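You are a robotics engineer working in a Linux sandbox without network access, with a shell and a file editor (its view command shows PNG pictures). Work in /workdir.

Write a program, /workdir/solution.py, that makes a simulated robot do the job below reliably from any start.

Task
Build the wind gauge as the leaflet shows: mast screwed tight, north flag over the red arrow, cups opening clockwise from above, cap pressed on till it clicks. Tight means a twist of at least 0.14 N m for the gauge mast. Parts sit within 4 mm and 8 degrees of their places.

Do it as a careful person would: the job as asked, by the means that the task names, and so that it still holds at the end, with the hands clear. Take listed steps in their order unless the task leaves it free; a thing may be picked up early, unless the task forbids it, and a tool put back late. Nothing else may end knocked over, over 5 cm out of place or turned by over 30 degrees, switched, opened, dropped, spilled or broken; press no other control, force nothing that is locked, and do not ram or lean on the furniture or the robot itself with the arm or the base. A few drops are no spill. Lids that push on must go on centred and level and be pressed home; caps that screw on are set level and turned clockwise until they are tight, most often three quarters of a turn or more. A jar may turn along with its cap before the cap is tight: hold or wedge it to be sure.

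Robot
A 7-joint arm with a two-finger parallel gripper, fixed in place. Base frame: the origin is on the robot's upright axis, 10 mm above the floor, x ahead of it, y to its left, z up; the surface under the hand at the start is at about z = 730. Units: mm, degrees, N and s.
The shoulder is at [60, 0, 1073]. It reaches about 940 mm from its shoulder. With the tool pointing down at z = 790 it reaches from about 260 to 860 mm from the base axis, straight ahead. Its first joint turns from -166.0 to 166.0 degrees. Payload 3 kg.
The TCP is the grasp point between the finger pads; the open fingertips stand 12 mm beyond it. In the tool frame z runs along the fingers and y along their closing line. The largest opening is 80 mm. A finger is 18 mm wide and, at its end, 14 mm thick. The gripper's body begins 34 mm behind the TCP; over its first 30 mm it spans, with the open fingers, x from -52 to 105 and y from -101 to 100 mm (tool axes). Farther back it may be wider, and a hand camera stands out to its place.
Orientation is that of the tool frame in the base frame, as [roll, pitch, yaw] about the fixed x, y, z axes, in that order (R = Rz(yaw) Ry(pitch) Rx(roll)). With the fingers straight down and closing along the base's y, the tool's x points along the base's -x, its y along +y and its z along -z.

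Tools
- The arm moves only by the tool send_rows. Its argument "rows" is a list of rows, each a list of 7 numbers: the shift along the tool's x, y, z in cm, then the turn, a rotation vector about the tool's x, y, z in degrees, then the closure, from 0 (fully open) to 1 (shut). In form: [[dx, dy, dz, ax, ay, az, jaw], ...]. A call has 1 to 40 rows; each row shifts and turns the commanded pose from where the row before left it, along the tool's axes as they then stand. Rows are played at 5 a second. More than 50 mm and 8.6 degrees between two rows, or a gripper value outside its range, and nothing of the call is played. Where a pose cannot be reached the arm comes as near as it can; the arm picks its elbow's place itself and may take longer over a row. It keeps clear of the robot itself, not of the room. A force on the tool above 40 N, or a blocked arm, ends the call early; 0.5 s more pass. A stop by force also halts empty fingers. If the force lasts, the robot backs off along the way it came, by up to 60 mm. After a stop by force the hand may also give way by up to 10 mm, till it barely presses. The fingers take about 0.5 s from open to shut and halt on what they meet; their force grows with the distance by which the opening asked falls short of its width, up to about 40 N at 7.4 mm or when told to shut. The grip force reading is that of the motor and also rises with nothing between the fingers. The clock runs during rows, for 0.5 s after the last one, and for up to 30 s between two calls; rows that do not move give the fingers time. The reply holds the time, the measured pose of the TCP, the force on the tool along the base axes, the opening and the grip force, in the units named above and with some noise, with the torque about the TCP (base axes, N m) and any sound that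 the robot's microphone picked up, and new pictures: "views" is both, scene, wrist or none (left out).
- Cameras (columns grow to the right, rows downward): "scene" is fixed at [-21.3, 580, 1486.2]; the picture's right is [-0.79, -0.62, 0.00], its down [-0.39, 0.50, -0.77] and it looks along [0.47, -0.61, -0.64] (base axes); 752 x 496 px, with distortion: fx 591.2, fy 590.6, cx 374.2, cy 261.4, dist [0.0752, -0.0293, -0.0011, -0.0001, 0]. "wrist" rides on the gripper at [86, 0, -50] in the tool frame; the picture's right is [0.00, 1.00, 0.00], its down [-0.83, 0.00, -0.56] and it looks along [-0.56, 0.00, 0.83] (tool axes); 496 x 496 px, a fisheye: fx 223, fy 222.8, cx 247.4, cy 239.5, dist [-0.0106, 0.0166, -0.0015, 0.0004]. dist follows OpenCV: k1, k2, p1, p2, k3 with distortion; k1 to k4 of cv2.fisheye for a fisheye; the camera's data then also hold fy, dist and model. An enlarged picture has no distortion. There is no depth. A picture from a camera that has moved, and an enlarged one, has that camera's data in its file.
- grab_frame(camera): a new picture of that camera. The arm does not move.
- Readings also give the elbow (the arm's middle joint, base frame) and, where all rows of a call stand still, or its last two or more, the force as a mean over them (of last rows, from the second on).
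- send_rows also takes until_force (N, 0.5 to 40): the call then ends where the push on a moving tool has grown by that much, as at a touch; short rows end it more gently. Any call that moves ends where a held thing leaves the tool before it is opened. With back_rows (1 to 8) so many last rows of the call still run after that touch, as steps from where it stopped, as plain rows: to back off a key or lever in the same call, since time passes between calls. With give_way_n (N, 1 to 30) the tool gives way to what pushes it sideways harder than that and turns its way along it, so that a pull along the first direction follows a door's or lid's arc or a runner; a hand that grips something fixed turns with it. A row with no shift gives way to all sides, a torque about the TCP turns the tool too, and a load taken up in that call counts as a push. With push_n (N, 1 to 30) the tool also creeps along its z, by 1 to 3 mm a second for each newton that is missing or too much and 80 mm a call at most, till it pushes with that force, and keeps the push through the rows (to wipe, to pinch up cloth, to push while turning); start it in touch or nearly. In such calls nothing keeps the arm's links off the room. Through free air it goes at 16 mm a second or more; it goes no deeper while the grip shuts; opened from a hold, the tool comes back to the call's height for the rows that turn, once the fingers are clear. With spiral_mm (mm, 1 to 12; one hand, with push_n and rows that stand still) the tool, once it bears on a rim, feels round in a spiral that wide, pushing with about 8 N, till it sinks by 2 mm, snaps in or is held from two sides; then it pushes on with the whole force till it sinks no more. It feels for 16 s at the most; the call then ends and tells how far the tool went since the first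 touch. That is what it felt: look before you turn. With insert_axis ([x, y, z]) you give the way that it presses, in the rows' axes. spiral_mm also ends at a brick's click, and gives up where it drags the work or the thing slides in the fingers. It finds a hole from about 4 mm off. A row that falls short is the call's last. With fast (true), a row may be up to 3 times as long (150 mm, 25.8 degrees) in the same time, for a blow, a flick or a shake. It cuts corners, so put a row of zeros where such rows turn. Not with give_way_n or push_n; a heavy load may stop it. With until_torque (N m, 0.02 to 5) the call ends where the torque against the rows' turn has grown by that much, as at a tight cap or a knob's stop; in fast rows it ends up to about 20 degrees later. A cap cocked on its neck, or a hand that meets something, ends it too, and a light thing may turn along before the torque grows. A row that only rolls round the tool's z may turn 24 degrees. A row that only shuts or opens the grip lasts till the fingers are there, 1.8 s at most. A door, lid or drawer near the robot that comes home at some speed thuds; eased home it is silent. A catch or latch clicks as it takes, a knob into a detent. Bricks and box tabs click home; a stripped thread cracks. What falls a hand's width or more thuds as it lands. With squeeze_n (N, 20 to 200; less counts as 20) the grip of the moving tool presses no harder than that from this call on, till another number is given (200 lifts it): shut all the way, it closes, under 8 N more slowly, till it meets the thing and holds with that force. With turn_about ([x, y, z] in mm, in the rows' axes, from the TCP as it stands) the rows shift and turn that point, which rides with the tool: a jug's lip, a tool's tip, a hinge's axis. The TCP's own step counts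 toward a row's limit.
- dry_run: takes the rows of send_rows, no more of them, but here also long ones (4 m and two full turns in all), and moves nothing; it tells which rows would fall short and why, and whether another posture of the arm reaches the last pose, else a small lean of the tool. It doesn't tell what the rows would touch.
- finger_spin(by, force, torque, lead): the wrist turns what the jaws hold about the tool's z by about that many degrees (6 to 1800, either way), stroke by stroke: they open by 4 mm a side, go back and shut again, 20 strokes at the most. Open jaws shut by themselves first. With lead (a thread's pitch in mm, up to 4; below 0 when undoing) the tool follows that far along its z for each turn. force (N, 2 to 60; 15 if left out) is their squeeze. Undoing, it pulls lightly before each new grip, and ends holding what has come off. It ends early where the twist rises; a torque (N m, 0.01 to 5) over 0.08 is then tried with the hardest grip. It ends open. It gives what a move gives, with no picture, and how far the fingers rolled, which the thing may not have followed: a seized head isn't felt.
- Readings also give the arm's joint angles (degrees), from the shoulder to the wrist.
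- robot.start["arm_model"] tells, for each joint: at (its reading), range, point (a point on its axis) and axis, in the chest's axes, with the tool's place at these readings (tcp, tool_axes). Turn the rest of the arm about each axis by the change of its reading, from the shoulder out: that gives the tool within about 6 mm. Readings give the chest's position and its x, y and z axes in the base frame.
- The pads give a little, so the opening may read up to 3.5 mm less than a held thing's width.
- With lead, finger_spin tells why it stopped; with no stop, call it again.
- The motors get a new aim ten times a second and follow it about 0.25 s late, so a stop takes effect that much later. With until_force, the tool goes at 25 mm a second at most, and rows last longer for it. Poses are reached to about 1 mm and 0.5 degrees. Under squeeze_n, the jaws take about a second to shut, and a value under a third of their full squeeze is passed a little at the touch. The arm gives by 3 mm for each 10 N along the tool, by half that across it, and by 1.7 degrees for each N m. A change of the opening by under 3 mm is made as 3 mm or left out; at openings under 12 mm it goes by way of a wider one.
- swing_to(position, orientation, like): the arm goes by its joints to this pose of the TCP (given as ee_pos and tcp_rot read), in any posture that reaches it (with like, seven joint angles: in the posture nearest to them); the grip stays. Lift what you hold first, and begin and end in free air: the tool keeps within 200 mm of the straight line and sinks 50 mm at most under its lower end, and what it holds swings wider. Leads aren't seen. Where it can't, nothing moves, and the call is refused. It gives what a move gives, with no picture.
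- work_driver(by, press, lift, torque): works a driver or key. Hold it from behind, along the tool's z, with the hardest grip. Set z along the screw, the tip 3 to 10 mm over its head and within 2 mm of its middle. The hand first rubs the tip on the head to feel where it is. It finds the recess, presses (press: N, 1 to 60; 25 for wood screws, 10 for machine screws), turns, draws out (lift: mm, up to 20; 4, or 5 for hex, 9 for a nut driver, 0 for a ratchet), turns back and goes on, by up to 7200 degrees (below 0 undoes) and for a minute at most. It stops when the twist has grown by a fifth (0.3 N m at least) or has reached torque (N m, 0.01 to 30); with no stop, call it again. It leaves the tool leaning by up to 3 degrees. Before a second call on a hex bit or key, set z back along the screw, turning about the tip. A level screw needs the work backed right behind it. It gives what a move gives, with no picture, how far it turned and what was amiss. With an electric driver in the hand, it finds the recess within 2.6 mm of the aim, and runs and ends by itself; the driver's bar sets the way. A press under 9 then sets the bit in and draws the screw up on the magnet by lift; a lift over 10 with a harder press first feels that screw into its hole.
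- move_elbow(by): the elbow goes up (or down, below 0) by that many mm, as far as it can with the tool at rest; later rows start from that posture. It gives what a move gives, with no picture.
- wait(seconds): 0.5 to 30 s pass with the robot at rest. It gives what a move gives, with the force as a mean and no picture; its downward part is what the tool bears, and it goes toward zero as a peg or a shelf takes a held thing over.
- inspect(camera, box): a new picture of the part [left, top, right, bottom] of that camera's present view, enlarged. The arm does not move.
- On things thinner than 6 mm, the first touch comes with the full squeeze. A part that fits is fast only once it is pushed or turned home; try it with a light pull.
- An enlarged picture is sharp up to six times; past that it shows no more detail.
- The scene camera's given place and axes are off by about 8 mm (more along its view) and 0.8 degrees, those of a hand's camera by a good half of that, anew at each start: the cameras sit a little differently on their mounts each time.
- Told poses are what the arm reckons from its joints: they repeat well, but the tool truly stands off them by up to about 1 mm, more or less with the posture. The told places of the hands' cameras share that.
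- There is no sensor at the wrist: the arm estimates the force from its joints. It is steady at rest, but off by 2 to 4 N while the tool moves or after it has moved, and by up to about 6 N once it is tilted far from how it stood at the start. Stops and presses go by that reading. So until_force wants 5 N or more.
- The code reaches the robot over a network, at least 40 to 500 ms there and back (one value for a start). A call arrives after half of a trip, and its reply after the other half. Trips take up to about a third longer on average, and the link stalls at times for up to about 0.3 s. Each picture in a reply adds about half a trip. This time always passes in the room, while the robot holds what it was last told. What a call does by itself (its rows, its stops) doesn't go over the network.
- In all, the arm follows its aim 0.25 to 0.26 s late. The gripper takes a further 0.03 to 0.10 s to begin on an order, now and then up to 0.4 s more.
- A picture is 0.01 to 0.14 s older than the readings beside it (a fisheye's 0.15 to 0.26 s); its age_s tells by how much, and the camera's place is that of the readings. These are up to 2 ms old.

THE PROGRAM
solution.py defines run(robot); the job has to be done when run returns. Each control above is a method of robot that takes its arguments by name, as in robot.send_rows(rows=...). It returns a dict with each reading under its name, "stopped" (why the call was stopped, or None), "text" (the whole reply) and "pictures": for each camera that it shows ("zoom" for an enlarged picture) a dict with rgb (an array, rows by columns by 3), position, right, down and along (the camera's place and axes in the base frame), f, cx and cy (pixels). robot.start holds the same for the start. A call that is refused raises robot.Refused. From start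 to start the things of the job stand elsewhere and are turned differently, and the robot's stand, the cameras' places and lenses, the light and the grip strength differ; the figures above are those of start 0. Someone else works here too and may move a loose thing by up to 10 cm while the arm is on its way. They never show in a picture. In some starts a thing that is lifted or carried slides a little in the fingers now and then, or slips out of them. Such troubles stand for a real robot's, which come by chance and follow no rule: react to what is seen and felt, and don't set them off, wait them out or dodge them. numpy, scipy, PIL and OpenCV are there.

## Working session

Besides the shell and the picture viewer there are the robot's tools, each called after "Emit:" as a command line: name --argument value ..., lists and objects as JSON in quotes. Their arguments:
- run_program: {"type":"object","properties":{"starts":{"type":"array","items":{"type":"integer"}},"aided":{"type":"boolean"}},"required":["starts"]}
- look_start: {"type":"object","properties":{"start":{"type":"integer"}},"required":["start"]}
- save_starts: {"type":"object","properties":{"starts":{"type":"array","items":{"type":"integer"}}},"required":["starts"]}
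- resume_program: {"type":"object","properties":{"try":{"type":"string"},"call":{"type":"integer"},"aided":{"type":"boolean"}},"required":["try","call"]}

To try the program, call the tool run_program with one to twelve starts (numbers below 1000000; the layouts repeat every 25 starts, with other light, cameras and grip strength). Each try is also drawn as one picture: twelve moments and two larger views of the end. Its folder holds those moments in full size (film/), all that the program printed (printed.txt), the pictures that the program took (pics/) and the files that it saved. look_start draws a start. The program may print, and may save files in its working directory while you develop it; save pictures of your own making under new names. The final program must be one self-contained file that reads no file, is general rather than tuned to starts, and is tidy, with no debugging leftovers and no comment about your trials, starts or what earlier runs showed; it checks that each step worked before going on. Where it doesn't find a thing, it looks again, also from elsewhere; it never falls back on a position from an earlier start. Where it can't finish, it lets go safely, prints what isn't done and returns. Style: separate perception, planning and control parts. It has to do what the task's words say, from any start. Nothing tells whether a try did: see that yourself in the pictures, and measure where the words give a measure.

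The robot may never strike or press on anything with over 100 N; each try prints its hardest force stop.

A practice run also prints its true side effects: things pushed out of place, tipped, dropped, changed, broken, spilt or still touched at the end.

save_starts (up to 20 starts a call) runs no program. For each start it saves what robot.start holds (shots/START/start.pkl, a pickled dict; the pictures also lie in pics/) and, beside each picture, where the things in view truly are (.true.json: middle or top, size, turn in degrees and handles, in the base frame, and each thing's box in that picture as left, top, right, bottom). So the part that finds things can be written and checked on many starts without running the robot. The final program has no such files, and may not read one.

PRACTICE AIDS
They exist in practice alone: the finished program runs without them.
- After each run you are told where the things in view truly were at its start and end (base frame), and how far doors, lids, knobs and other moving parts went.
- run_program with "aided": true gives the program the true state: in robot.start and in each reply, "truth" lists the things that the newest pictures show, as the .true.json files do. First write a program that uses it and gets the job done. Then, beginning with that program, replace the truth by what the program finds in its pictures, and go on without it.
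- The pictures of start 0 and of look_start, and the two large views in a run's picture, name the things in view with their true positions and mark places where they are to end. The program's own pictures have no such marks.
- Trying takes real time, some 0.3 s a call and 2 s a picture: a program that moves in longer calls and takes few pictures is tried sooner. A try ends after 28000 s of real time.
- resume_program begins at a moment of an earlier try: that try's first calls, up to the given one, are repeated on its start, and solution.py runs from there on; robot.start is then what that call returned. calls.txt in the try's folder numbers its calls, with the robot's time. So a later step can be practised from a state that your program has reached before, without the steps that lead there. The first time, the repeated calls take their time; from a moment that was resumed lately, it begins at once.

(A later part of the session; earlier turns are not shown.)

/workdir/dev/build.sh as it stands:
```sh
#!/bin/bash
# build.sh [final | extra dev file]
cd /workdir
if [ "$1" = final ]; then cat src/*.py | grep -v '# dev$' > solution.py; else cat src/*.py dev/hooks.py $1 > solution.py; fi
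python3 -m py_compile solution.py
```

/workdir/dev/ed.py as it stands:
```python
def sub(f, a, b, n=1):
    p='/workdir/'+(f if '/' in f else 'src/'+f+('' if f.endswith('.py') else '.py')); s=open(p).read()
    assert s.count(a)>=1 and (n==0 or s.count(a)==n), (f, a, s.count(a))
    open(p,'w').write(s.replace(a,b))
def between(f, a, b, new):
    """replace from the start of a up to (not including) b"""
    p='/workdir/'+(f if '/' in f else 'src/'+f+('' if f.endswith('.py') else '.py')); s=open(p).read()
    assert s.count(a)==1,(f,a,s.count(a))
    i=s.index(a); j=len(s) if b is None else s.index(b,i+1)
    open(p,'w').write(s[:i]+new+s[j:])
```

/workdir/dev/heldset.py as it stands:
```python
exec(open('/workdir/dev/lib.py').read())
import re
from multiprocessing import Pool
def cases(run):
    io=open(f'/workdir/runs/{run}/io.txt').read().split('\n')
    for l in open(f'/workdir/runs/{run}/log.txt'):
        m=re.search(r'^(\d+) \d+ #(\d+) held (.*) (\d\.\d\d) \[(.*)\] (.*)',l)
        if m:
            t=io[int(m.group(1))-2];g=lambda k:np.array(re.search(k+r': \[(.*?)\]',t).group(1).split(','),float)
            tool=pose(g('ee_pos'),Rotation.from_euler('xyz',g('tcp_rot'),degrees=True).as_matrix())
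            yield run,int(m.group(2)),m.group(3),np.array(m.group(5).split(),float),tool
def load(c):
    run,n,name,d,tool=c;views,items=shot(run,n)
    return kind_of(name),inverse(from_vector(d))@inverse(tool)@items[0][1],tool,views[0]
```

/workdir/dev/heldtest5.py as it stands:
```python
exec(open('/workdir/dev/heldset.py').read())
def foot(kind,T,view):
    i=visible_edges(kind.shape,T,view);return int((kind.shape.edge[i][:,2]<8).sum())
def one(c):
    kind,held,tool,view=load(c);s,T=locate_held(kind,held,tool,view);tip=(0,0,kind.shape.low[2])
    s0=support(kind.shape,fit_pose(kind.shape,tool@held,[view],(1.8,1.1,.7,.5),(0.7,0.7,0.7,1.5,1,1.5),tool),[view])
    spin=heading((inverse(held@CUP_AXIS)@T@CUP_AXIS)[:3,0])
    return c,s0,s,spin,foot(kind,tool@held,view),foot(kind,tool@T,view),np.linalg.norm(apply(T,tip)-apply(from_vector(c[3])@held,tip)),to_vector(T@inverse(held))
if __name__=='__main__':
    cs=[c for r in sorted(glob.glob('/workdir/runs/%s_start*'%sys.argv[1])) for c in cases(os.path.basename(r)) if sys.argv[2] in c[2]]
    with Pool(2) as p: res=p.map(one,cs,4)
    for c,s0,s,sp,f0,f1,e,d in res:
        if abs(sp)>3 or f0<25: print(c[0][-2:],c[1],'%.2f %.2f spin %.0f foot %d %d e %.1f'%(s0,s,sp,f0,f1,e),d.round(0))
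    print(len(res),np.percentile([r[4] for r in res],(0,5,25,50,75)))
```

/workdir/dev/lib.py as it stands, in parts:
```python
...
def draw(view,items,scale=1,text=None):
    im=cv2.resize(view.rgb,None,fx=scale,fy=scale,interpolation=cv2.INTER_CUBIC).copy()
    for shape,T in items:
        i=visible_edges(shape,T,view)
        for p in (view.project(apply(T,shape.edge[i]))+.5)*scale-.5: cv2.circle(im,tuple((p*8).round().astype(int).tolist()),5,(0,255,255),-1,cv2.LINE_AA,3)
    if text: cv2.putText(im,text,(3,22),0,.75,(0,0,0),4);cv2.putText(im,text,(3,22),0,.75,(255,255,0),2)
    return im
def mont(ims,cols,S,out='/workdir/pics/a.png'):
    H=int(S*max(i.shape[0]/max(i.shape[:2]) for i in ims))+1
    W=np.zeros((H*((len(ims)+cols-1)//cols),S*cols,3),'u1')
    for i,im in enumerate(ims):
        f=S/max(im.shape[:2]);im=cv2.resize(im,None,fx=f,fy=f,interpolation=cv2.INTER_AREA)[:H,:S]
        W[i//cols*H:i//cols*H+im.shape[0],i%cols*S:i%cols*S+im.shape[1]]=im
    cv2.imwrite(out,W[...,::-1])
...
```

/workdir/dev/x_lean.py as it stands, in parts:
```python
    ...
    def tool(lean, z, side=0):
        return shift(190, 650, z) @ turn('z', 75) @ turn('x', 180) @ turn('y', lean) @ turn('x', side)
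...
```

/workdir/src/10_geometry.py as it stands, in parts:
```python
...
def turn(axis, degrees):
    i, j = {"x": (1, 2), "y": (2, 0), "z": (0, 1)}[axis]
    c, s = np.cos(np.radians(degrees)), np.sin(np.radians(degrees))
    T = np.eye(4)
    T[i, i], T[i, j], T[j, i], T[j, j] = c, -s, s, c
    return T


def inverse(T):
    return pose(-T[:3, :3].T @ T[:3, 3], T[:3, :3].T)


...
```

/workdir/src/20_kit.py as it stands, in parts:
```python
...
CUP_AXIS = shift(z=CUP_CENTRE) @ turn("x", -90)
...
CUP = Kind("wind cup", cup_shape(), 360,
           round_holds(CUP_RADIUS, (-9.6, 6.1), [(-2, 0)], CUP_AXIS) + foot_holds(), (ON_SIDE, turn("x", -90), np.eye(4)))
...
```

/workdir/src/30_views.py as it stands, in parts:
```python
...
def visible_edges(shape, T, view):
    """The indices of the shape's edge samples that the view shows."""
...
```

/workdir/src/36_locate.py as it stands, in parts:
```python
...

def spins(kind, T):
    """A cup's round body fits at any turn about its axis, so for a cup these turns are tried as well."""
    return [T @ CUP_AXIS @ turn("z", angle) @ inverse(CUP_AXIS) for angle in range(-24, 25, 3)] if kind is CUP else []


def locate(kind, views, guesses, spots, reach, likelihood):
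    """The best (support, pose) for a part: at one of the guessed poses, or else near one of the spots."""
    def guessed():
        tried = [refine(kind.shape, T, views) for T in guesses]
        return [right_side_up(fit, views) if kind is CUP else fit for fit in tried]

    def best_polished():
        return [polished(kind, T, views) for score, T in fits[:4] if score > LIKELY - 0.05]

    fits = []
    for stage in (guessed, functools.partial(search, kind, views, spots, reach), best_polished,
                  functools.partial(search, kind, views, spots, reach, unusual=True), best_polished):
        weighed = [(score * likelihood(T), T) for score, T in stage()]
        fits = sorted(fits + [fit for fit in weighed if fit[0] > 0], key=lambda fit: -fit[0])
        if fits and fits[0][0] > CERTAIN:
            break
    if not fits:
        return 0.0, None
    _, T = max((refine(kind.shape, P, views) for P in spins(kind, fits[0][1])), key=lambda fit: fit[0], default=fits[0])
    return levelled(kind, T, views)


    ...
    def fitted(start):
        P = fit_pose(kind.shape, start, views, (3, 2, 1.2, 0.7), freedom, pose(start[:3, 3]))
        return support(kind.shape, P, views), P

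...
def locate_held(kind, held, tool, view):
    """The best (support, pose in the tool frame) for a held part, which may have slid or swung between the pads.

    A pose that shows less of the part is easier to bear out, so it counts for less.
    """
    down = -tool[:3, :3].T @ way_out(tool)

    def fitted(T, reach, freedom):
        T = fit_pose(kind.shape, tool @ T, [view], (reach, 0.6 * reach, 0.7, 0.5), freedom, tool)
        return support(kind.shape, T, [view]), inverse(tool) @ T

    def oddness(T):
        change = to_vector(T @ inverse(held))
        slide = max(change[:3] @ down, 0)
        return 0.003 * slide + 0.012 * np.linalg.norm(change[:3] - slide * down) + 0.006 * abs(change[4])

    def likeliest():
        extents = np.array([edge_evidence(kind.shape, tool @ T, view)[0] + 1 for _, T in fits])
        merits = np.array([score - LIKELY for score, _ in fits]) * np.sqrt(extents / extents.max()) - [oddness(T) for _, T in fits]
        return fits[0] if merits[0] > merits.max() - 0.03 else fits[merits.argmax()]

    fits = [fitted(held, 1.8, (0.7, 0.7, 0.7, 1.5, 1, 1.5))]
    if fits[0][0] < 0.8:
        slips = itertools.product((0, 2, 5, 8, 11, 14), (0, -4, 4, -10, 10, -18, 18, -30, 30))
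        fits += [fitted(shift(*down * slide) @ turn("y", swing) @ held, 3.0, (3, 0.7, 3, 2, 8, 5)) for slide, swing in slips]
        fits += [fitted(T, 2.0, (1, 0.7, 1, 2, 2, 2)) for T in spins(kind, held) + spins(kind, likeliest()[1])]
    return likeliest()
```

```bash
cd /workdir && cat > /tmp/e.py <<'EOF'
exec(open('/workdir/dev/ed.py').read())
between('36_locate','def spins(kind, T):','def locate(kind',
'''def spins(kind, T, views):
    """A cup's round body fits at any turn about its axis, so where the views show its foot, these turns are tried as well."""
    if kind is CUP and any(np.sum(kind.shape.edge[visible_edges(kind.shape, T, view), 2] < 8) >= 25 for view in views):
        return [T @ CUP_AXIS @ turn("z", angle) @ inverse(CUP_AXIS) for angle in range(-24, 25, 3)]
    return []


''')
sub('36_locate','for P in spins(kind, fits[0][1]))','for P in spins(kind, fits[0][1], views))')
sub('36_locate','''        fits += [fitted(T, 2.0, (1, 0.7, 1, 2, 2, 2)) for T in spins(kind, held) + spins(kind, likeliest()[1])]''',
'''        spun = [T for start in (held, likeliest()[1]) for T in spins(kind, tool @ start, [view])]
        fits += [fitted(inverse(tool) @ T, 2.0, (1, 0.7, 1, 2, 2, 2)) for T in spun]''')
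sub('36_locate',"+ 0.006 * abs(change[4])","+ np.abs(change[3:]) @ (0.002, 0.006, 0.002)")
EOF
python3 /tmp/e.py; dev/build.sh; cat dev/lib.py; python3 dev/heldtest5.py 025 cup | awk '{ if ($6>3 || $6<-3) print }'
```

```text
import os;os.environ["OPENBLAS_NUM_THREADS"]="1"
import sys,glob,pickle,time,json,os
for f in sorted(glob.glob('/workdir/src/*.py')): exec(compile(open(f).read(),f,'exec'))
np.set_printoptions(suppress=True,precision=2,linewidth=160)
def data(s):
    return pickle.load(open(sorted(glob.glob(f'/workdir/runs/*_start{s}/data.pkl'))[-1],'rb'))
SETS=[0,2,3,7,8,11,13,14,17,20,23,24]
def things(s):
    seen={}
    for c in ['scene','wrist']:
        for t in json.load(open(f'/workdir/shots/{s%25}/pics/000_{c}.true.json'))['things']:
            seen[(t['name'],tuple(t['centre']))]=t
    return [seen[k] for k in sorted(seen)]
def draw(view,items,scale=1,text=None):
    im=cv2.resize(view.rgb,None,fx=scale,fy=scale,interpolation=cv2.INTER_CUBIC).copy()
    for shape,T in items:
        i=visible_edges(shape,T,view)
        for p in (view.project(apply(T,shape.edge[i]))+.5)*scale-.5: cv2.circle(im,tuple((p*8).round().astype(int).tolist()),5,(0,255,255),-1,cv2.LINE_AA,3)
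    if text: cv2.putText(im,text,(3,22),0,.75,(0,0,0),4);cv2.putText(im,text,(3,22),0,.75,(255,255,0),2)
    return im
def mont(ims,cols,S,out='/workdir/pics/a.png'):
    H=int(S*max(i.shape[0]/max(i.shape[:2]) for i in ims))+1
    W=np.zeros((H*((len(ims)+cols-1)//cols),S*cols,3),'u1')
    for i,im in enumerate(ims):
        f=S/max(im.shape[:2]);im=cv2.resize(im,None,fx=f,fy=f,interpolation=cv2.INTER_AREA)[:H,:S]
        W[i//cols*H:i//cols*H+im.shape[0],i%cols*S:i%cols*S+im.shape[1]]=im
    cv2.imwrite(out,W[...,::-1])
def calibrated(s):
    d=data(s);f=f'/tmp/cal{s}.pkl'
    if not os.path.exists(f):
        vs=[View(d[k],camera_pose(d[k])) for k in d if k.startswith('cal')]
        E,B=calibrate(vs,d['B']@from_vector([3,-2,2,0,0,1]));pickle.dump((E,B),open(f,'wb'))
        print(s,to_vector(E),to_vector(inverse(d['B'])@B),np.array([edge_support(BASE.shape,B,[v]) for v in vs]))
    E,B=pickle.load(open(f,'rb'))
    return d,{k:View(z,camera_pose(z)@E) for k,z in d.items() if isinstance(z,dict) and 'rgb' in z},B
cv2.setNumThreads(1)
def kind_of(n): return [k for k in KINDS if k.name==n][0]
def err(kind,T,T0):
    M=shift(*kind.shape.middle) if kind.period==360 else shift(z=kind.shape.middle[2])
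    return min((gap(T@S@M,T0@M) for S in kind.twins(2)),key=lambda g:g[1])
def scene_view(c):
    u,v=np.meshgrid(np.arange(752.),np.arange(496.));f=c['f']
    px=lens_pixels(c,np.c_[(u.ravel()-c['cx']),(v.ravel()-c['cy']),u.ravel()*0+f]).reshape(496,752,2)
    return View(dict(c,rgb=sample(c['rgb'],px)),camera_pose(c))
def start(s): return pickle.load(open(f'/workdir/shots/{s%25}/start.pkl','rb'))
def true_base(s):
    m=[t for t in things(s) if t['name']=='gauge mast'][0]
    return shift(*m['centre'][:2],m['foot_top_z'][0])@turn('z',m['yaw'])@shift(-100,150)
def world_of(s):
    truth=pickle.load(open('/workdir/dev/truth.pkl','rb'))
    d,V,B=calibrated(s);K=Kinematics(d['start']);W=World(B);left=list(truth[s]);W.leaflet=B@shift(0,200,-9)
    for p in W.parts:
        i=[e[0] for e in left].index(p.kind.name);p.pose=left.pop(i)[1]
        if p.kind.period==180 and p.pose[2,1]<-.5: p.pose=p.pose@turn('z',180)
    R=Router(K,W);return W,K,R,Planner(R)
def _shape(i):
    if isinstance(i,tuple): return hand_outline(i[1])
    if isinstance(i,int): return FITTINGS[i][0]
    return [k for k in KINDS+[BASE,LEAFLET,HOLDER] if k.name==i][0].shape
def shot(run,n,blockers=True):
    """views and items of overlay n of a run"""
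    d=pickle.load(open(f'/workdir/runs/{run}/ov/{n:03d}.pkl','rb'));views=[]
    for v in d['views']:
        T=v['told'];pic=dict(rgb=cv2.imread(_pics(run)[v["call"]])[...,::-1].copy(),f=v['f'],cx=v['centre'][0],cy=v['centre'][1],position=T[:3,3],right=T[:3,0],down=T[:3,1],along=T[:3,2])
        w=View(pic,v['camera']);w.blockers=[(_shape(i),P) for i,P in v['blockers'][:None if blockers else 1]];views.append(w)
    return views,[(_shape(i),P) for i,P in d['items']]
def world_at(run,n):
    w=pickle.load(open([f for f in sorted(glob.glob(f'/workdir/runs/{run}/ov/w*.pkl')) if int(f[-8:-4])<=max(n,60)][-1],'rb'))
    K=Kinematics.__new__(Kinematics);K.__dict__.update(w['kin']);W=World(w['tray']);W.base.pose=w['base'];W.leaflet=w['leaflet']
    for p,(T,m) in zip(W.parts,w['parts']): p.pose,p.mounted=T,m
    R=Router(K,W);P=Planner(R);P.shunned=w['shunned'];return W,K,R,P
@functools.lru_cache(None)
def _pics(run):
    calls=[int(l.split()[0]) for l in open(f'/workdir/runs/{run}/io.txt') if l.split()[1]=='inspect']
    files=sorted(glob.glob(f'/workdir/runs/{run}/pics/*_zoom.png'),key=lambda f:int(os.path.basename(f).split('_')[0]))
    return dict(zip(calls[::-1],files[::-1]))
def log(*a): pass
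def recal(run):
    f=f'/tmp/recal_{run}.pkl'
    if not os.path.exists(f):
        views,_=shot(run,1)
        for v in views: v.camera=v.told
        pickle.dump(calibrate(views,true_base(int(run.split('start')[1]))),open(f,'wb'))
    return pickle.load(open(f,'rb'))
for _c in (Seat,Part,Kind,Hold,Grip,Goal,Transfer): _c.__repr__=lambda s:'<%s>'%type(s).__name__
27 199 0.42 0.55 spin 7 foot 46 46 e 6.2 [ 0.  0. -0.  5. -0. -4.]
27 200 0.37 0.51 spin 7 foot 46 46 e 6.0 [ 0.  0.  0.  5.  0. -4.]
27 202 0.40 0.51 spin 6 foot 46 46 e 5.7 [ 0.  0.  0.  5. -0. -4.]
27 204 0.40 0.52 spin 7 foot 46 46 e 6.0 [ 0.  0.  0.  5. -0. -4.]
27 206 0.40 0.51 spin 6 foot 46 46 e 5.8 [ 0.  0.  0.  5. -0. -4.]
27 208 0.40 0.52 spin 6 foot 46 46 e 5.6 [-0.  0. -0.  5. -0. -4.]
27 210 0.42 0.53 spin 6 foot 46 46 e 5.8 [ 0.  0.  0.  5. -0. -4.]
27 212 0.41 0.51 spin 6 foot 46 46 e 5.9 [ 0.  0.  0.  5. -0. -4.]
27 214 0.41 0.50 spin 6 foot 46 46 e 5.4 [-0.  1.  0.  5. -0. -4.]
27 216 0.41 0.52 spin 6 foot 46 46 e 5.6 [-0.  0. -0.  5. -0. -4.]
27 218 0.39 0.51 spin 6 foot 46 46 e 5.8 [ 0.  0.  0.  5. -0. -4.]
27 220 0.37 0.51 spin 6 foot 46 46 e 5.8 [ 0.  0.  0.  5.  0. -4.]
27 222 0.40 0.51 spin 6 foot 46 46 e 5.5 [ 0.  0.  0.  5. -0. -4.]
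33 11 0.42 0.63 spin -14 foot 46 46 e 12.7 [ -1.  -1.   0. -11.   1.   9.]
33 13 0.38 0.57 spin -14 foot 46 46 e 14.9 [  0.  -1.  -0. -12.  -4.   7.]
48 167 0.42 0.65 spin 10 foot 94 102 e 9.1 [  1.   0.  -0.   2.  -1. -10.]
48 169 0.40 0.65 spin 11 foot 94 102 e 9.4 [ -0.   0.  -1.   2.  -1. -10.]
48 171 0.43 0.65 spin 11 foot 94 102 e 9.3 [  0.   0.  -0.   2.  -1. -10.]
48 173 0.35 0.62 spin 13 foot 94 102 e 12.5 [  1.   0.  -0.   2.  -1. -13.]
48 175 0.47 0.63 spin 14 foot 94 102 e 12.6 [  0.   0.   0.   2.  -0. -14.]
48 177 0.49 0.61 spin 14 foot 94 102 e 12.6 [ -0.   0.  -0.   2.  -0. -14.]
48 179 0.52 0.63 spin 14 foot 94 102 e 12.4 [ -0.   1.   0.   2.   0. -14.]
48 181 0.48 0.63 spin 14 foot 94 102 e 12.6 [ -0.   0.   0.   2.   0. -14.]
48 183 0.49 0.63 spin 14 foot 94 102 e 12.7 [ -0.   0.  -0.   2.   0. -14.]
48 185 0.52 0.65 spin 14 foot 94 102 e 12.7 [ -0.   0.   0.   2.   0. -14.]
48 187 0.50 0.63 spin 14 foot 94 102 e 12.6 [  0.   1.   0.   2.   0. -14.]
149 [ 0.  0. 25. 46. 93.]
```

```bash
cd /workdir && cat src/46_leaflet.py src/50_control.py; cat dev/plantest.py
```

```text
# =============================================================================
# Planning: the steps of the leaflet
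# =============================================================================

class Assembly:
    """Which part goes where, in the leaflet's order.

    A lying flag has to be brought in from the side, past an empty arm of the cross. So the
    south flag goes in last, from above, and is stood up in a holder while that can still be done.
    """

    def __init__(self, planner):
        self.planner, self.world = planner, planner.world
        base, cross, mast, boom, rotor = self.world.base, *map(self.world.part, (CROSS, MAST, BOOM, ROTOR))

        def on_mast(level, yaw=0.0, **more):
            return [Seat(mast, shift(z=level - SQUARE_TOP) @ turn("z", yaw), MAST_TOP - level, **more)]

        self.compass = {flag: slot(cross, -90 * k, CROSS_REACH) for k, flag in enumerate(FLAGS)}
        self.racks = [slot(holder) for holder in self.world.holders]
        vane_slots = [slot(boom, angle, reach) for angle in (0, 180) for reach in (BOOM_REACH, -BOOM_REACH)]
        self.stands = {**dict.fromkeys(FLAGS, list(self.compass.values())), POINTER: vane_slots, TAIL: vane_slots}
        seats = {CROSS: [Seat(base, shift(z=BOSS_TOP), SQUARE_TOP - BOSS_TOP)],
                 MAST: [Seat(base, shift(z=SQUARE_TOP), STUD_TOP - SQUARE_TOP, (THREAD_LENGTH,), THREAD_LENGTH)],
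                 **{flag: [self.compass[flag]] for flag in (NORTH, WEST, EAST, SOUTH)},
                 BEARING: on_mast(BEARING_LEVEL, drops=tuple(range(0, 49, 8))),
                 BOOM: on_mast(BOOM_LEVEL),
                 POINTER: [vane_slots[2]],
                 TAIL: [vane_slots[0]],
                 SLEEVE: on_mast(SLEEVE_LEVEL, drops=(0, 6, 12, 20)),
                 ROTOR: on_mast(ROTOR_LEVEL, yaw=90),
                 CUP: [slot(rotor, angle, ROTOR_REACH) for angle in (0, 120, 240)],
                 CAP: on_mast(CAP_LEVEL, drops=(2, 4), proud=2)}
        self.cleared = set()
        self.steps = {part: seats[kind] for kind in seats for part in self.world.parts if part.kind is kind}

    def seats(self, part):
        """The seats that are left for this part."""
        taken = [other.seat for other in self.world.parts if other.mounted and other is not part]
        return [seat for seat in self.steps[part] if seat not in taken]

    def _roomy(self, part, seats):
        """Those of the seats in which the part would touch nothing else."""
        def room(seat):
            obstacles = self.world.obstacles(without=(part, seat.carrier))
            return min(obstacles.clearance(part.kind.shape, seat.pose @ shift(z=4) @ twin, 4) for twin in part.kind.twins())

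        return [seat for seat in seats if room(seat) >= 4]

    def free_racks(self, part):
        """The three free holders that are farthest from the other loose flags."""
        flags = [other.middle for other in self.world.loose_parts() if other.kind in FLAGS and other is not part]
        return sorted(self._roomy(part, self.racks),
                      key=lambda seat: -min((np.linalg.norm(seat.pose[:3, 3] - flag) for flag in flags), default=0))[:3]

    def _toward(self, part, seats):
        """The next transfer of the part toward one of the seats; on the way it may be stood in another slot."""
        stands = [seat for seat in self.stands.get(part.kind, ()) if seat not in (*seats, part.seat)]
        if part.kind.has_tenon and part.seat not in self.racks:
            stands += [seat for seat in self.racks if seat not in seats]
        return self.planner.toward(part, seat_goals(part.kind, seats) + seat_goals(part.kind, self._roomy(part, stands), cost=3.0))

    def next_transfer(self, part, seats):
        return self._toward(part, seats) or self.make_room(part, seats)

    def aside(self, part):
        """A transfer that takes the part out of the way. What stands in a holder only goes to another."""
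        part.seat = part.seat or next((seat for seat in self.racks if seat.holds(part)), None)
        return self.planner.aside(part, [seat for seat in self.free_racks(part) if seat is not part.seat])

    def make_room(self, part, seats):
        """The transfer that takes away the neighbour which is most in the part's way, or None. None is taken twice."""
        def hindrance(other):
            corners = apply(other.pose, other.kind.shape.corners)
            distances = cdist(corners[:, :2], [part.middle[:2], seats[0].pose[:2, 3]]).min(axis=1)
            return np.max(2 * (corners[:, 2] - self.world.tray[2, 3]) - distances)

        def blocks(other):
            with self.world.supposing(other):
                return self._toward(part, seats) is not None

        loose = [other for other in self.world.loose_parts() if other is not part and (other, part) not in self.cleared]
        loose = sorted(loose, key=hindrance, reverse=True)[:5]
        flags = [other for other in map(self.world.part, (EAST, WEST)) if other.mounted and part.kind in FLAGS]
        nearest = [other for other in loose[:2] if hindrance(other) > -60]
        return next(filter(None, map(self.aside, itertools.chain(filter(blocks, flags + loose), nearest))), None)

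    def hemmed_in(self):
        """The parts that lie so near the base that the growing gauge would keep the hand from them."""
        parts = []
        with self.world.supposing():
            for k, (part, seats) in enumerate(self.steps.items()):
                if part.pose is not None and np.linalg.norm((part.middle - self.world.base.middle)[:2]) < 330:
                    if len(self.planner.picks(part)) < 25:
                        parts.append(part)
                part.pose = seats[k % len(seats)].pose
        return parts


# =============================================================================
# Control: the arm and the cameras
# =============================================================================

class Setback(Exception):
    """A step has not gone as planned."""


class NoWay(Setback):
    """The arm can't get to a pose."""


class Knock(Setback):
    """The hand has met something where nothing should be."""


class Arm:
    """The robot's moves, in poses of the base frame, and its newest readings."""
    ROW_TIME, MOST_ROWS = 0.2, 40

    def __init__(self, robot):
        self.robot = robot
        self.sounds = ""
        self._read(robot.start)
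        self.closure = self._closure(self.opening)

    def _read(self, reply):
        self.tool = pose(reply["ee_pos"], Rotation.from_euler("xyz", reply["tcp_rot"], degrees=True).as_matrix())
        self.joints = np.array(reply["joint angles"], float)
        self.force = np.array(reply["force"], float)
        self.opening = reply["opening"]
        self.stopped = reply.get("stopped")
        self.text = reply.get("text", "")  # dev
        self.sounds += "".join(line for line in reply.get("text", "").splitlines() if line.startswith("heard"))

    @staticmethod
    def _closure(opening):
        return float(np.clip(1 - opening / 80, 0, 1))

    def play(self, rows, **options):
        """Plays rows of shifts in mm and turns; tells whether they were stopped."""
        rows = [[*(float(v) / 10 for v in row[:3]), *map(float, row[3:]), self.closure] for row in rows]
        for first in range(0, len(rows), self.MOST_ROWS):
            self._read(self.robot.send_rows(rows=rows[first:first + self.MOST_ROWS], **options))
            if self.stopped:
                break
        return bool(self.stopped)

    def glide(self, *targets, speed, **options):
        """Moves the tool along straight lines; tells whether it was stopped."""
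        rows, here = [], self.tool
        for target in targets:
            change = to_vector(inverse(here) @ target)
            count = int(max(np.linalg.norm(change[:3]) / (speed * self.ROW_TIME), np.linalg.norm(change[3:]) / 4)) + 1
            steps = [from_vector(change * k / count) for k in range(count + 1)]
            rows += [to_vector(inverse(a) @ b) for a, b in zip(steps, steps[1:])]
            here = target
        return self.play(rows, **options)

    def feel(self, *targets, speed=25, force=9):
        """Moves slowly until the tool meets something; tells whether it did."""
        return self.glide(*targets, speed=speed, until_force=force)

    def nudge(self, *vectors, **options):
        """Feels its way along the vectors, one after the other, without turning."""
        return self.feel(*(shift(*way) @ self.tool for way in np.cumsum(vectors, axis=0)), **options)

    def swing(self, tool, posture):
        angles = Rotation.from_matrix(tool[:3, :3]).as_euler("xyz", degrees=True)
        self._read(self.robot.swing_to(position=tool[:3, 3].tolist(), orientation=angles.tolist(), like=posture.tolist()))

    def set_opening(self, opening, squeeze=FULL_SQUEEZE):
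        self.closure = self._closure(opening)
        self.play([np.zeros(6)], squeeze_n=squeeze)

    def settle(self):
        self._read(self.robot.wait(seconds=0.5))

    def spin(self, **options):
        self._read(self.robot.finger_spin(**options))
        self.closure = self._closure(self.opening)


class Cameras:
    """Takes enlarged pictures."""

    def __init__(self, robot, arm):
        self.robot, self.arm = robot, arm
        self.lenses = robot.start["pictures"]
        self.told_mount = inverse(arm.tool) @ camera_pose(self.lenses["wrist"])
        self.error = np.eye(4)

    @property
    def mount(self):
        return self.told_mount @ self.error

    def scene(self):
        height, width = self.lenses["scene"]["rgb"].shape[:2]
        picture = self.robot.inspect(camera="scene", box=[0, 0, width, height])["pictures"]["zoom"]
        return View(picture, camera_pose(picture))

    def wrist(self, point, radius):
        """A view of the ball about the point."""
        lens = self.lenses["wrist"]
        centre = apply(inverse(self.arm.tool @ self.mount), point)
        right = unit(np.cross((0, 1, 0), centre))
        down = np.cross(unit(centre), right)
        pixels = lens_pixels(lens, centre + radius * np.array([right, -right, down, -down]))
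        size = np.array(lens["rgb"].shape[1::-1])
        window = np.r_[np.clip(pixels.min(axis=0), 0, size - 40), np.clip(pixels.max(axis=0), 40, size)]
        picture = self.robot.inspect(camera="wrist", box=window.round().astype(int).tolist())["pictures"]["zoom"]
        return View(picture, camera_pose(picture) @ self.error)


class Mover:
    """Carries out the router's ways, and keeps track of what the hand holds."""

    def __init__(self, arm, router):
        self.arm, self.router = arm, router
        self.part = self.held = None

    @property
    def load(self):
        return Load(self.arm.opening, self.part and self.part.kind.shape, self.held)

    def withdraw(self):
        """Brings the hand into free air."""
        gate = self.router.gate(self.arm.tool, self.arm.joints, self.load)
        for _ in range(8):
            if gate is not None:
                break
            self.arm.nudge(20 * way_out(self.arm.tool))
            gate = self.router.gate(self.arm.tool, self.arm.joints, self.load)
        else:
            raise Setback("there is no clear way out for the hand")
        if gap(gate[0], self.arm.tool)[0] > 10 and self.arm.glide(gate[0], speed=60):
            raise Setback("the hand met something on its way out")

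    def travel(self, posture):
        """Swings through free air to the posture."""
        self.withdraw()
        for _ in range(8):
            path = self.router.swings(self.arm.joints, posture, self.load)
            if path is None:
                break
            try:
                for stop in path:
                    self.arm.swing(self.router.kinematics.tool_at(stop), stop)
                    if self.arm.stopped:
                        raise Setback("a swing was stopped")
                return
            except self.arm.robot.Refused:
                self.router.refused.append((self.arm.joints, stop))
        raise NoWay("the arm has no way to a pose")

    def hover(self, approach):
        """Goes along the approach up to its last leg."""
        self.travel(approach.posture)
        if self.arm.feel(approach.poses[1]):
            raise Knock("the hand met something on its way in")
exec(open('/workdir/dev/lib.py').read())
from multiprocessing import Pool
def desc(t):
    part=t.part;a=part.pose@t.grip.tool;b=t.goal.pose@t.grip.tool
    return '%s c%.0f %+d>%+d'%('R' if t.grip.hold.is_rough else 'h%d'%[h is t.grip.hold for h in part.kind.holds].index(True),t.cost,angle_between(a[:3,2],-UP)*np.sign(a[2,0]),angle_between(b[:3,2],-UP)*np.sign(b[2,0]))
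def nm(p): return p.kind.name.split()[0 if 'flag' in p.kind.name else -1][:3]
def job(s):
    W,K,R,P=world_of(s);A=Assembly(P);out=[];t0=time.time()
    for p in A.hemmed_in():
        t=A.aside(p);out.append('CLEAR '+nm(p)+' '+(desc(t) if t else 'NONE'))
        if t: p.pose=t.goal.pose
    order=[(p,False) for p in A.steps];order.insert(2,(W.part(SOUTH),True))
    for part,temp in order:
        o=nm(part)+':'
        if temp and any(x.holds(part) for x in A.racks): continue
        for k in range(7):
            seats=A.free_racks(part) if temp else A.seats(part)
            if os.environ.get('STOP')==nm(part) and not temp:
                pickle.dump([(p.pose,p.mounted) for p in W.parts],open('/tmp/stop.pkl','wb'));print(out);return
            t=A.next_transfer(part,seats)
            if t is None: o+=' NONE';break
            final=t.part is part and t.goal.seat in seats
            o+=' '+('' if final else 'stand%s '%('NESW012345678'[(list(A.compass.values())+A.racks).index(t.goal.seat)]) if t.goal.seat else 'park ')+('' if t.part is part else '['+nm(t.part)+'] ')+desc(t)+','
            A.cleared.add((t.part,part));t.part.pose=t.goal.pose;t.part.seat=t.goal.seat
            if not t.goal.seat:
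                rest=max(P.tray_rests(t.part.kind),key=lambda r:max((t.goal.pose[:3,:3]@(r@S)[2,:3])[2] for S in t.part.kind.twins(360)))
                up=max((t.goal.pose[:3,:3]@(rest@S)[2,:3] for S in t.part.kind.twins(360)),key=lambda v:v[2])
                t.part.pose=set_down(t.part.kind.shape,from_vector(np.r_[0,0,0,unit(np.cross(up,UP))*angle_between(up,UP)])@pose(axes=t.goal.pose[:3,:3]),np.r_[t.part.middle[:2],W.tray[2,3]])
            if final: break
        else: o+=' LOOP'
        seat=t.goal.seat if t and final else A.seats(part)[0]
        part.pose,part.seat,part.mounted=seat.pose,seat,not temp
        if k or t is None or t.cost>4: out.append(o)
    print(s,' | '.join(out),'%.0fs'%(time.time()-t0),flush=True)
Pool(2).map(job,[int(a) if a.isdigit() else a for a in sys.argv[1:]] or SETS,1)
```

```bash
cd /workdir && cat > /tmp/v.py <<'EOF'
exec(open('/workdir/dev/heldset.py').read())
ims=[]
for r,n in (('025_start33',11),('025_start27',199),('025_start48',175)):
    c=[c for c in cases(r) if c[1]==n][0];kind,held,tool,view=load(c)
    s,T=locate_held(kind,held,tool,view)
    ims+=[draw(view,[(kind.shape,tool@held)],1,r[-2:]+' prior'),draw(view,[(kind.shape,tool@T)],1,'new')]
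mont([ims[i] for i in (0,2,4,1,3,5)],3,430)
EOF
python3 /tmp/v.py; (timeout 570 python3 dev/plantest.py 2>&1 | cut -c1-700)
```

```text
0 CLEAR eas h2 c3 -20>+49 | CLEAR cup h4 c5 +50>-48 | sou: standW h0 c6 -20>+79, h1 c1 -4>-4, | nor: standW h0 c6 -20>+79, h1 c1 -4>-4, | cup: park h12 c8 +62>+79, h8 c1 -9>+81, 37s
2 CLEAR wes h2 c4 +40>+39 | CLEAR eas h0 c2 -5>-4 | CLEAR sle h3 c1 +0>+0 | sou: standE h0 c6 -20>+80, h1 c1 -4>-4, | nor: park h2 c14 +35>+5, standE h0 c6 -19>+80, h1 c1 -4>-4, | wes: standE h0 c6 -19>+80, h1 c1 -4>-4, | eas: park h0 c5 +0>+0, h0 c4 -19>+80, | cup: park h7 c5 +35>+36, h9 c2 +39>-62, 51s
3 CLEAR wes R c6 -3>-3 | CLEAR eas h2 c3 +25>+23 | sou: park h0 c8 +0>+0, standE h0 c6 -19>+80, h1 c1 -4>-4, | nor: park h0 c8 +0>+0, standE h0 c6 -19>+80, h1 c1 -4>-4, | wes: standE h0 c8 -20>+79, h1 c1 -4>-4, | cup: park h3 c4 -25>-24, h7 c2 +50>-42, 47s
7 CLEAR eas R c5 +19>+19 | CLEAR cup h7 c3 +25>+33 | sou: h0 c5 +80>-27, | nor: park R c7 +43>+43, standW h0 c8 +40>-59, h1 c1 -4>-4, | wes: park h0 c5 +0>+0, h0 c3 -19>+80, 38s
11 CLEAR wes R c4 +3>+3 | sou: standE h0 c7 -20>+79, h1 c1 -4>-4, | nor: park h0 c6 +0>+0, h0 c4 +50>-50, 36s
8 sou: standW h0 c8 +40>-59, h1 c1 -4>-4, | nor: park h0 c8 +1>+0, standE h0 c6 -19>+80, h1 c1 -4>-4, | wes: park h2 c5 +10>-4, h0 c3 -19>+80, | cup: park h9 c3 -1>+0, h8 c1 -9>+81, 42s
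13 sou: park h3 c12 +20>+19, standE h0 c6 -19>+80, h1 c1 -4>-4, | nor: park h2 c7 +30>+9, h0 c4 +45>-55, | wes: park h2 c6 +0>+0, h0 c3 -19>+80, | eas: park h2 c5 +0>+0, h0 c3 -19>+80, 43s
14 CLEAR wes h3 c4 -5>-5 | CLEAR eas h0 c2 -5>-4 | sou: park h0 c8 +0>+0, standE h0 c6 -19>+80, h1 c1 -4>-4, | nor: park h0 c9 -8>-17, standE h0 c6 -19>+80, h1 c1 -4>-4, | eas: h0 c6 +50>-50, | cup: park h8 c4 -15>-16, h9 c2 -9>+82, | cup: park h9 c4 -5>-12, h8 c1 -14>+77, | cup: park R c8 +43>+44, h7 c3 +50>-42, 52s
17 CLEAR wes R c4 -3>-3 | CLEAR eas R c9 +36>+36 | sou: park h2 c8 +0>+0, standE h0 c6 -19>+80, h1 c1 -9>-9, | nor: park R c4 -3>-3, standE h0 c6 -19>+79, h1 c1 -4>-4, | wes: park h0 c9 +0>+0, standE h0 c7 -25>+74, h1 c2 +4>+4, | cup: stand8 h4 c6 +55>-45, h6 c1 +0>+0, | cup: park h7 c11 +45>+48, stand8 h4 c6 +54>-44, h5 c1 +14>+14, 52s
20 CLEAR eas h3 c5 -15>-16 | CLEAR cup h8 c1 -2>-2 | sou: park h2 c10 -10>-9, standE h0 c6 -19>+80, h1 c1 -4>-4, | nor: park h0 c8 +0>+0, standE h0 c6 -19>+80, h1 c1 -4>-4, | wes: park R c5 -11>-11, park h0 c8 +0>+0, standE h0 c6 -19>+80, h1 c1 -4>-4, | cup: stand8 h4 c6 +50>-48, h6 c1 +0>+0, 53s
23 CLEAR wes h0 c2 +0>+0 | CLEAR eas R c4 -3>-3 | CLEAR sle h11 c1 +0>+0 | sou: park h0 c8 +0>+0, standE h0 c6 -19>+80, h1 c1 -4>-4, | nor: standE h0 c6 -20>+79, h1 c1 -4>-4, | eas: park h0 c6 -10>-9, h0 c4 -19>+80, | cup: park h12 c9 +25>+24, h7 c2 +50>-42, 52s
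24 CLEAR eas h2 c4 +20>+20 | CLEAR sou R c4 -3>-3 | CLEAR sle h2 c1 +0>+0 | sou: standE h0 c6 -20>+80, h1 c1 -4>-4, | nor: h0 c4 +55>-45, | wes: h0 c6 +40>-60, | eas: h0 c6 +44>-55, | cup: park h6 c3 +0>+0, h9 c2 -9>+82, 44s
```

View /workdir/pics/a.png

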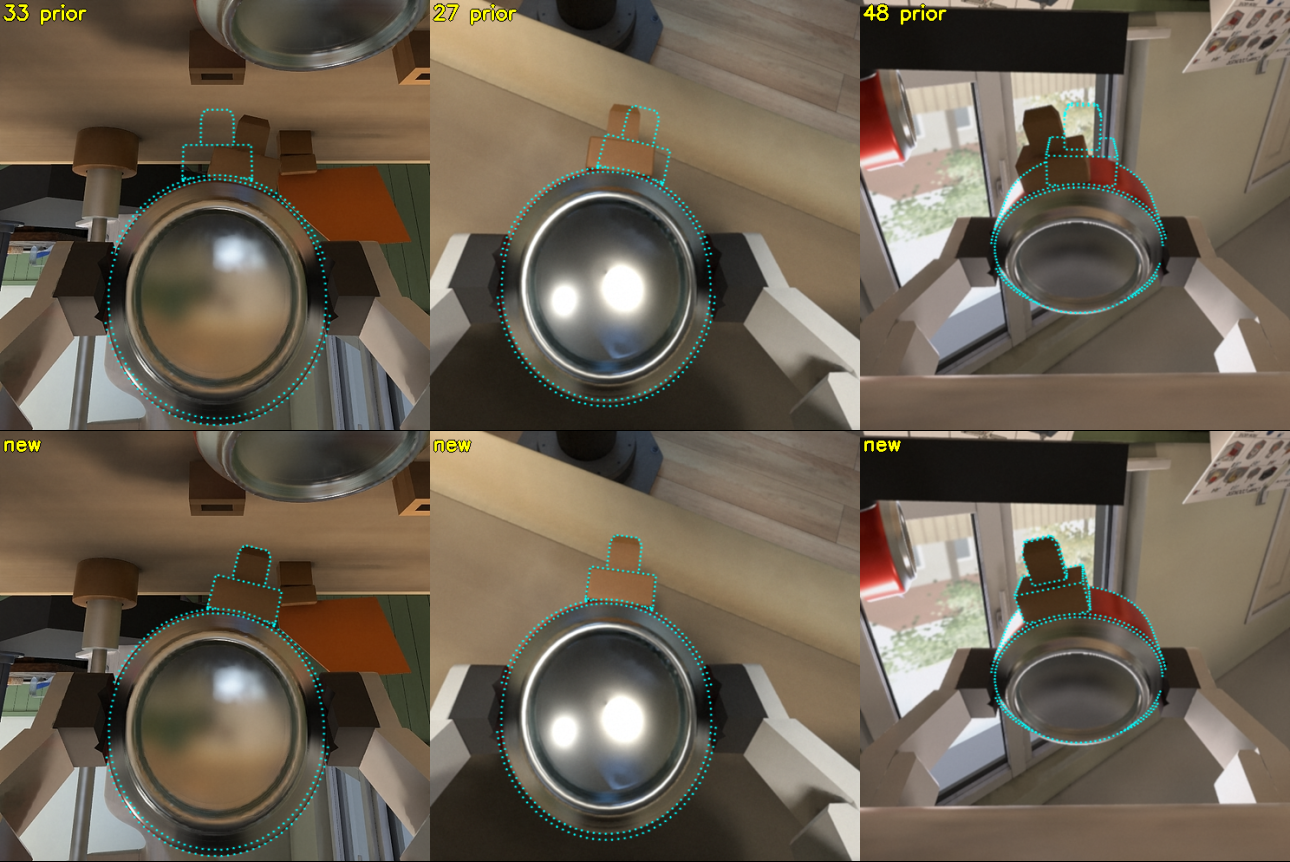

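```bash
cd /workdir && dev/build.sh && rm -rf old/src_026 && cp -r src old/src_026 && wc -l solution.py && df -h /workdir | tail -1
```

```text
2884 solution.py
/dev/vda        252G  6.0G   76G   8% /
```

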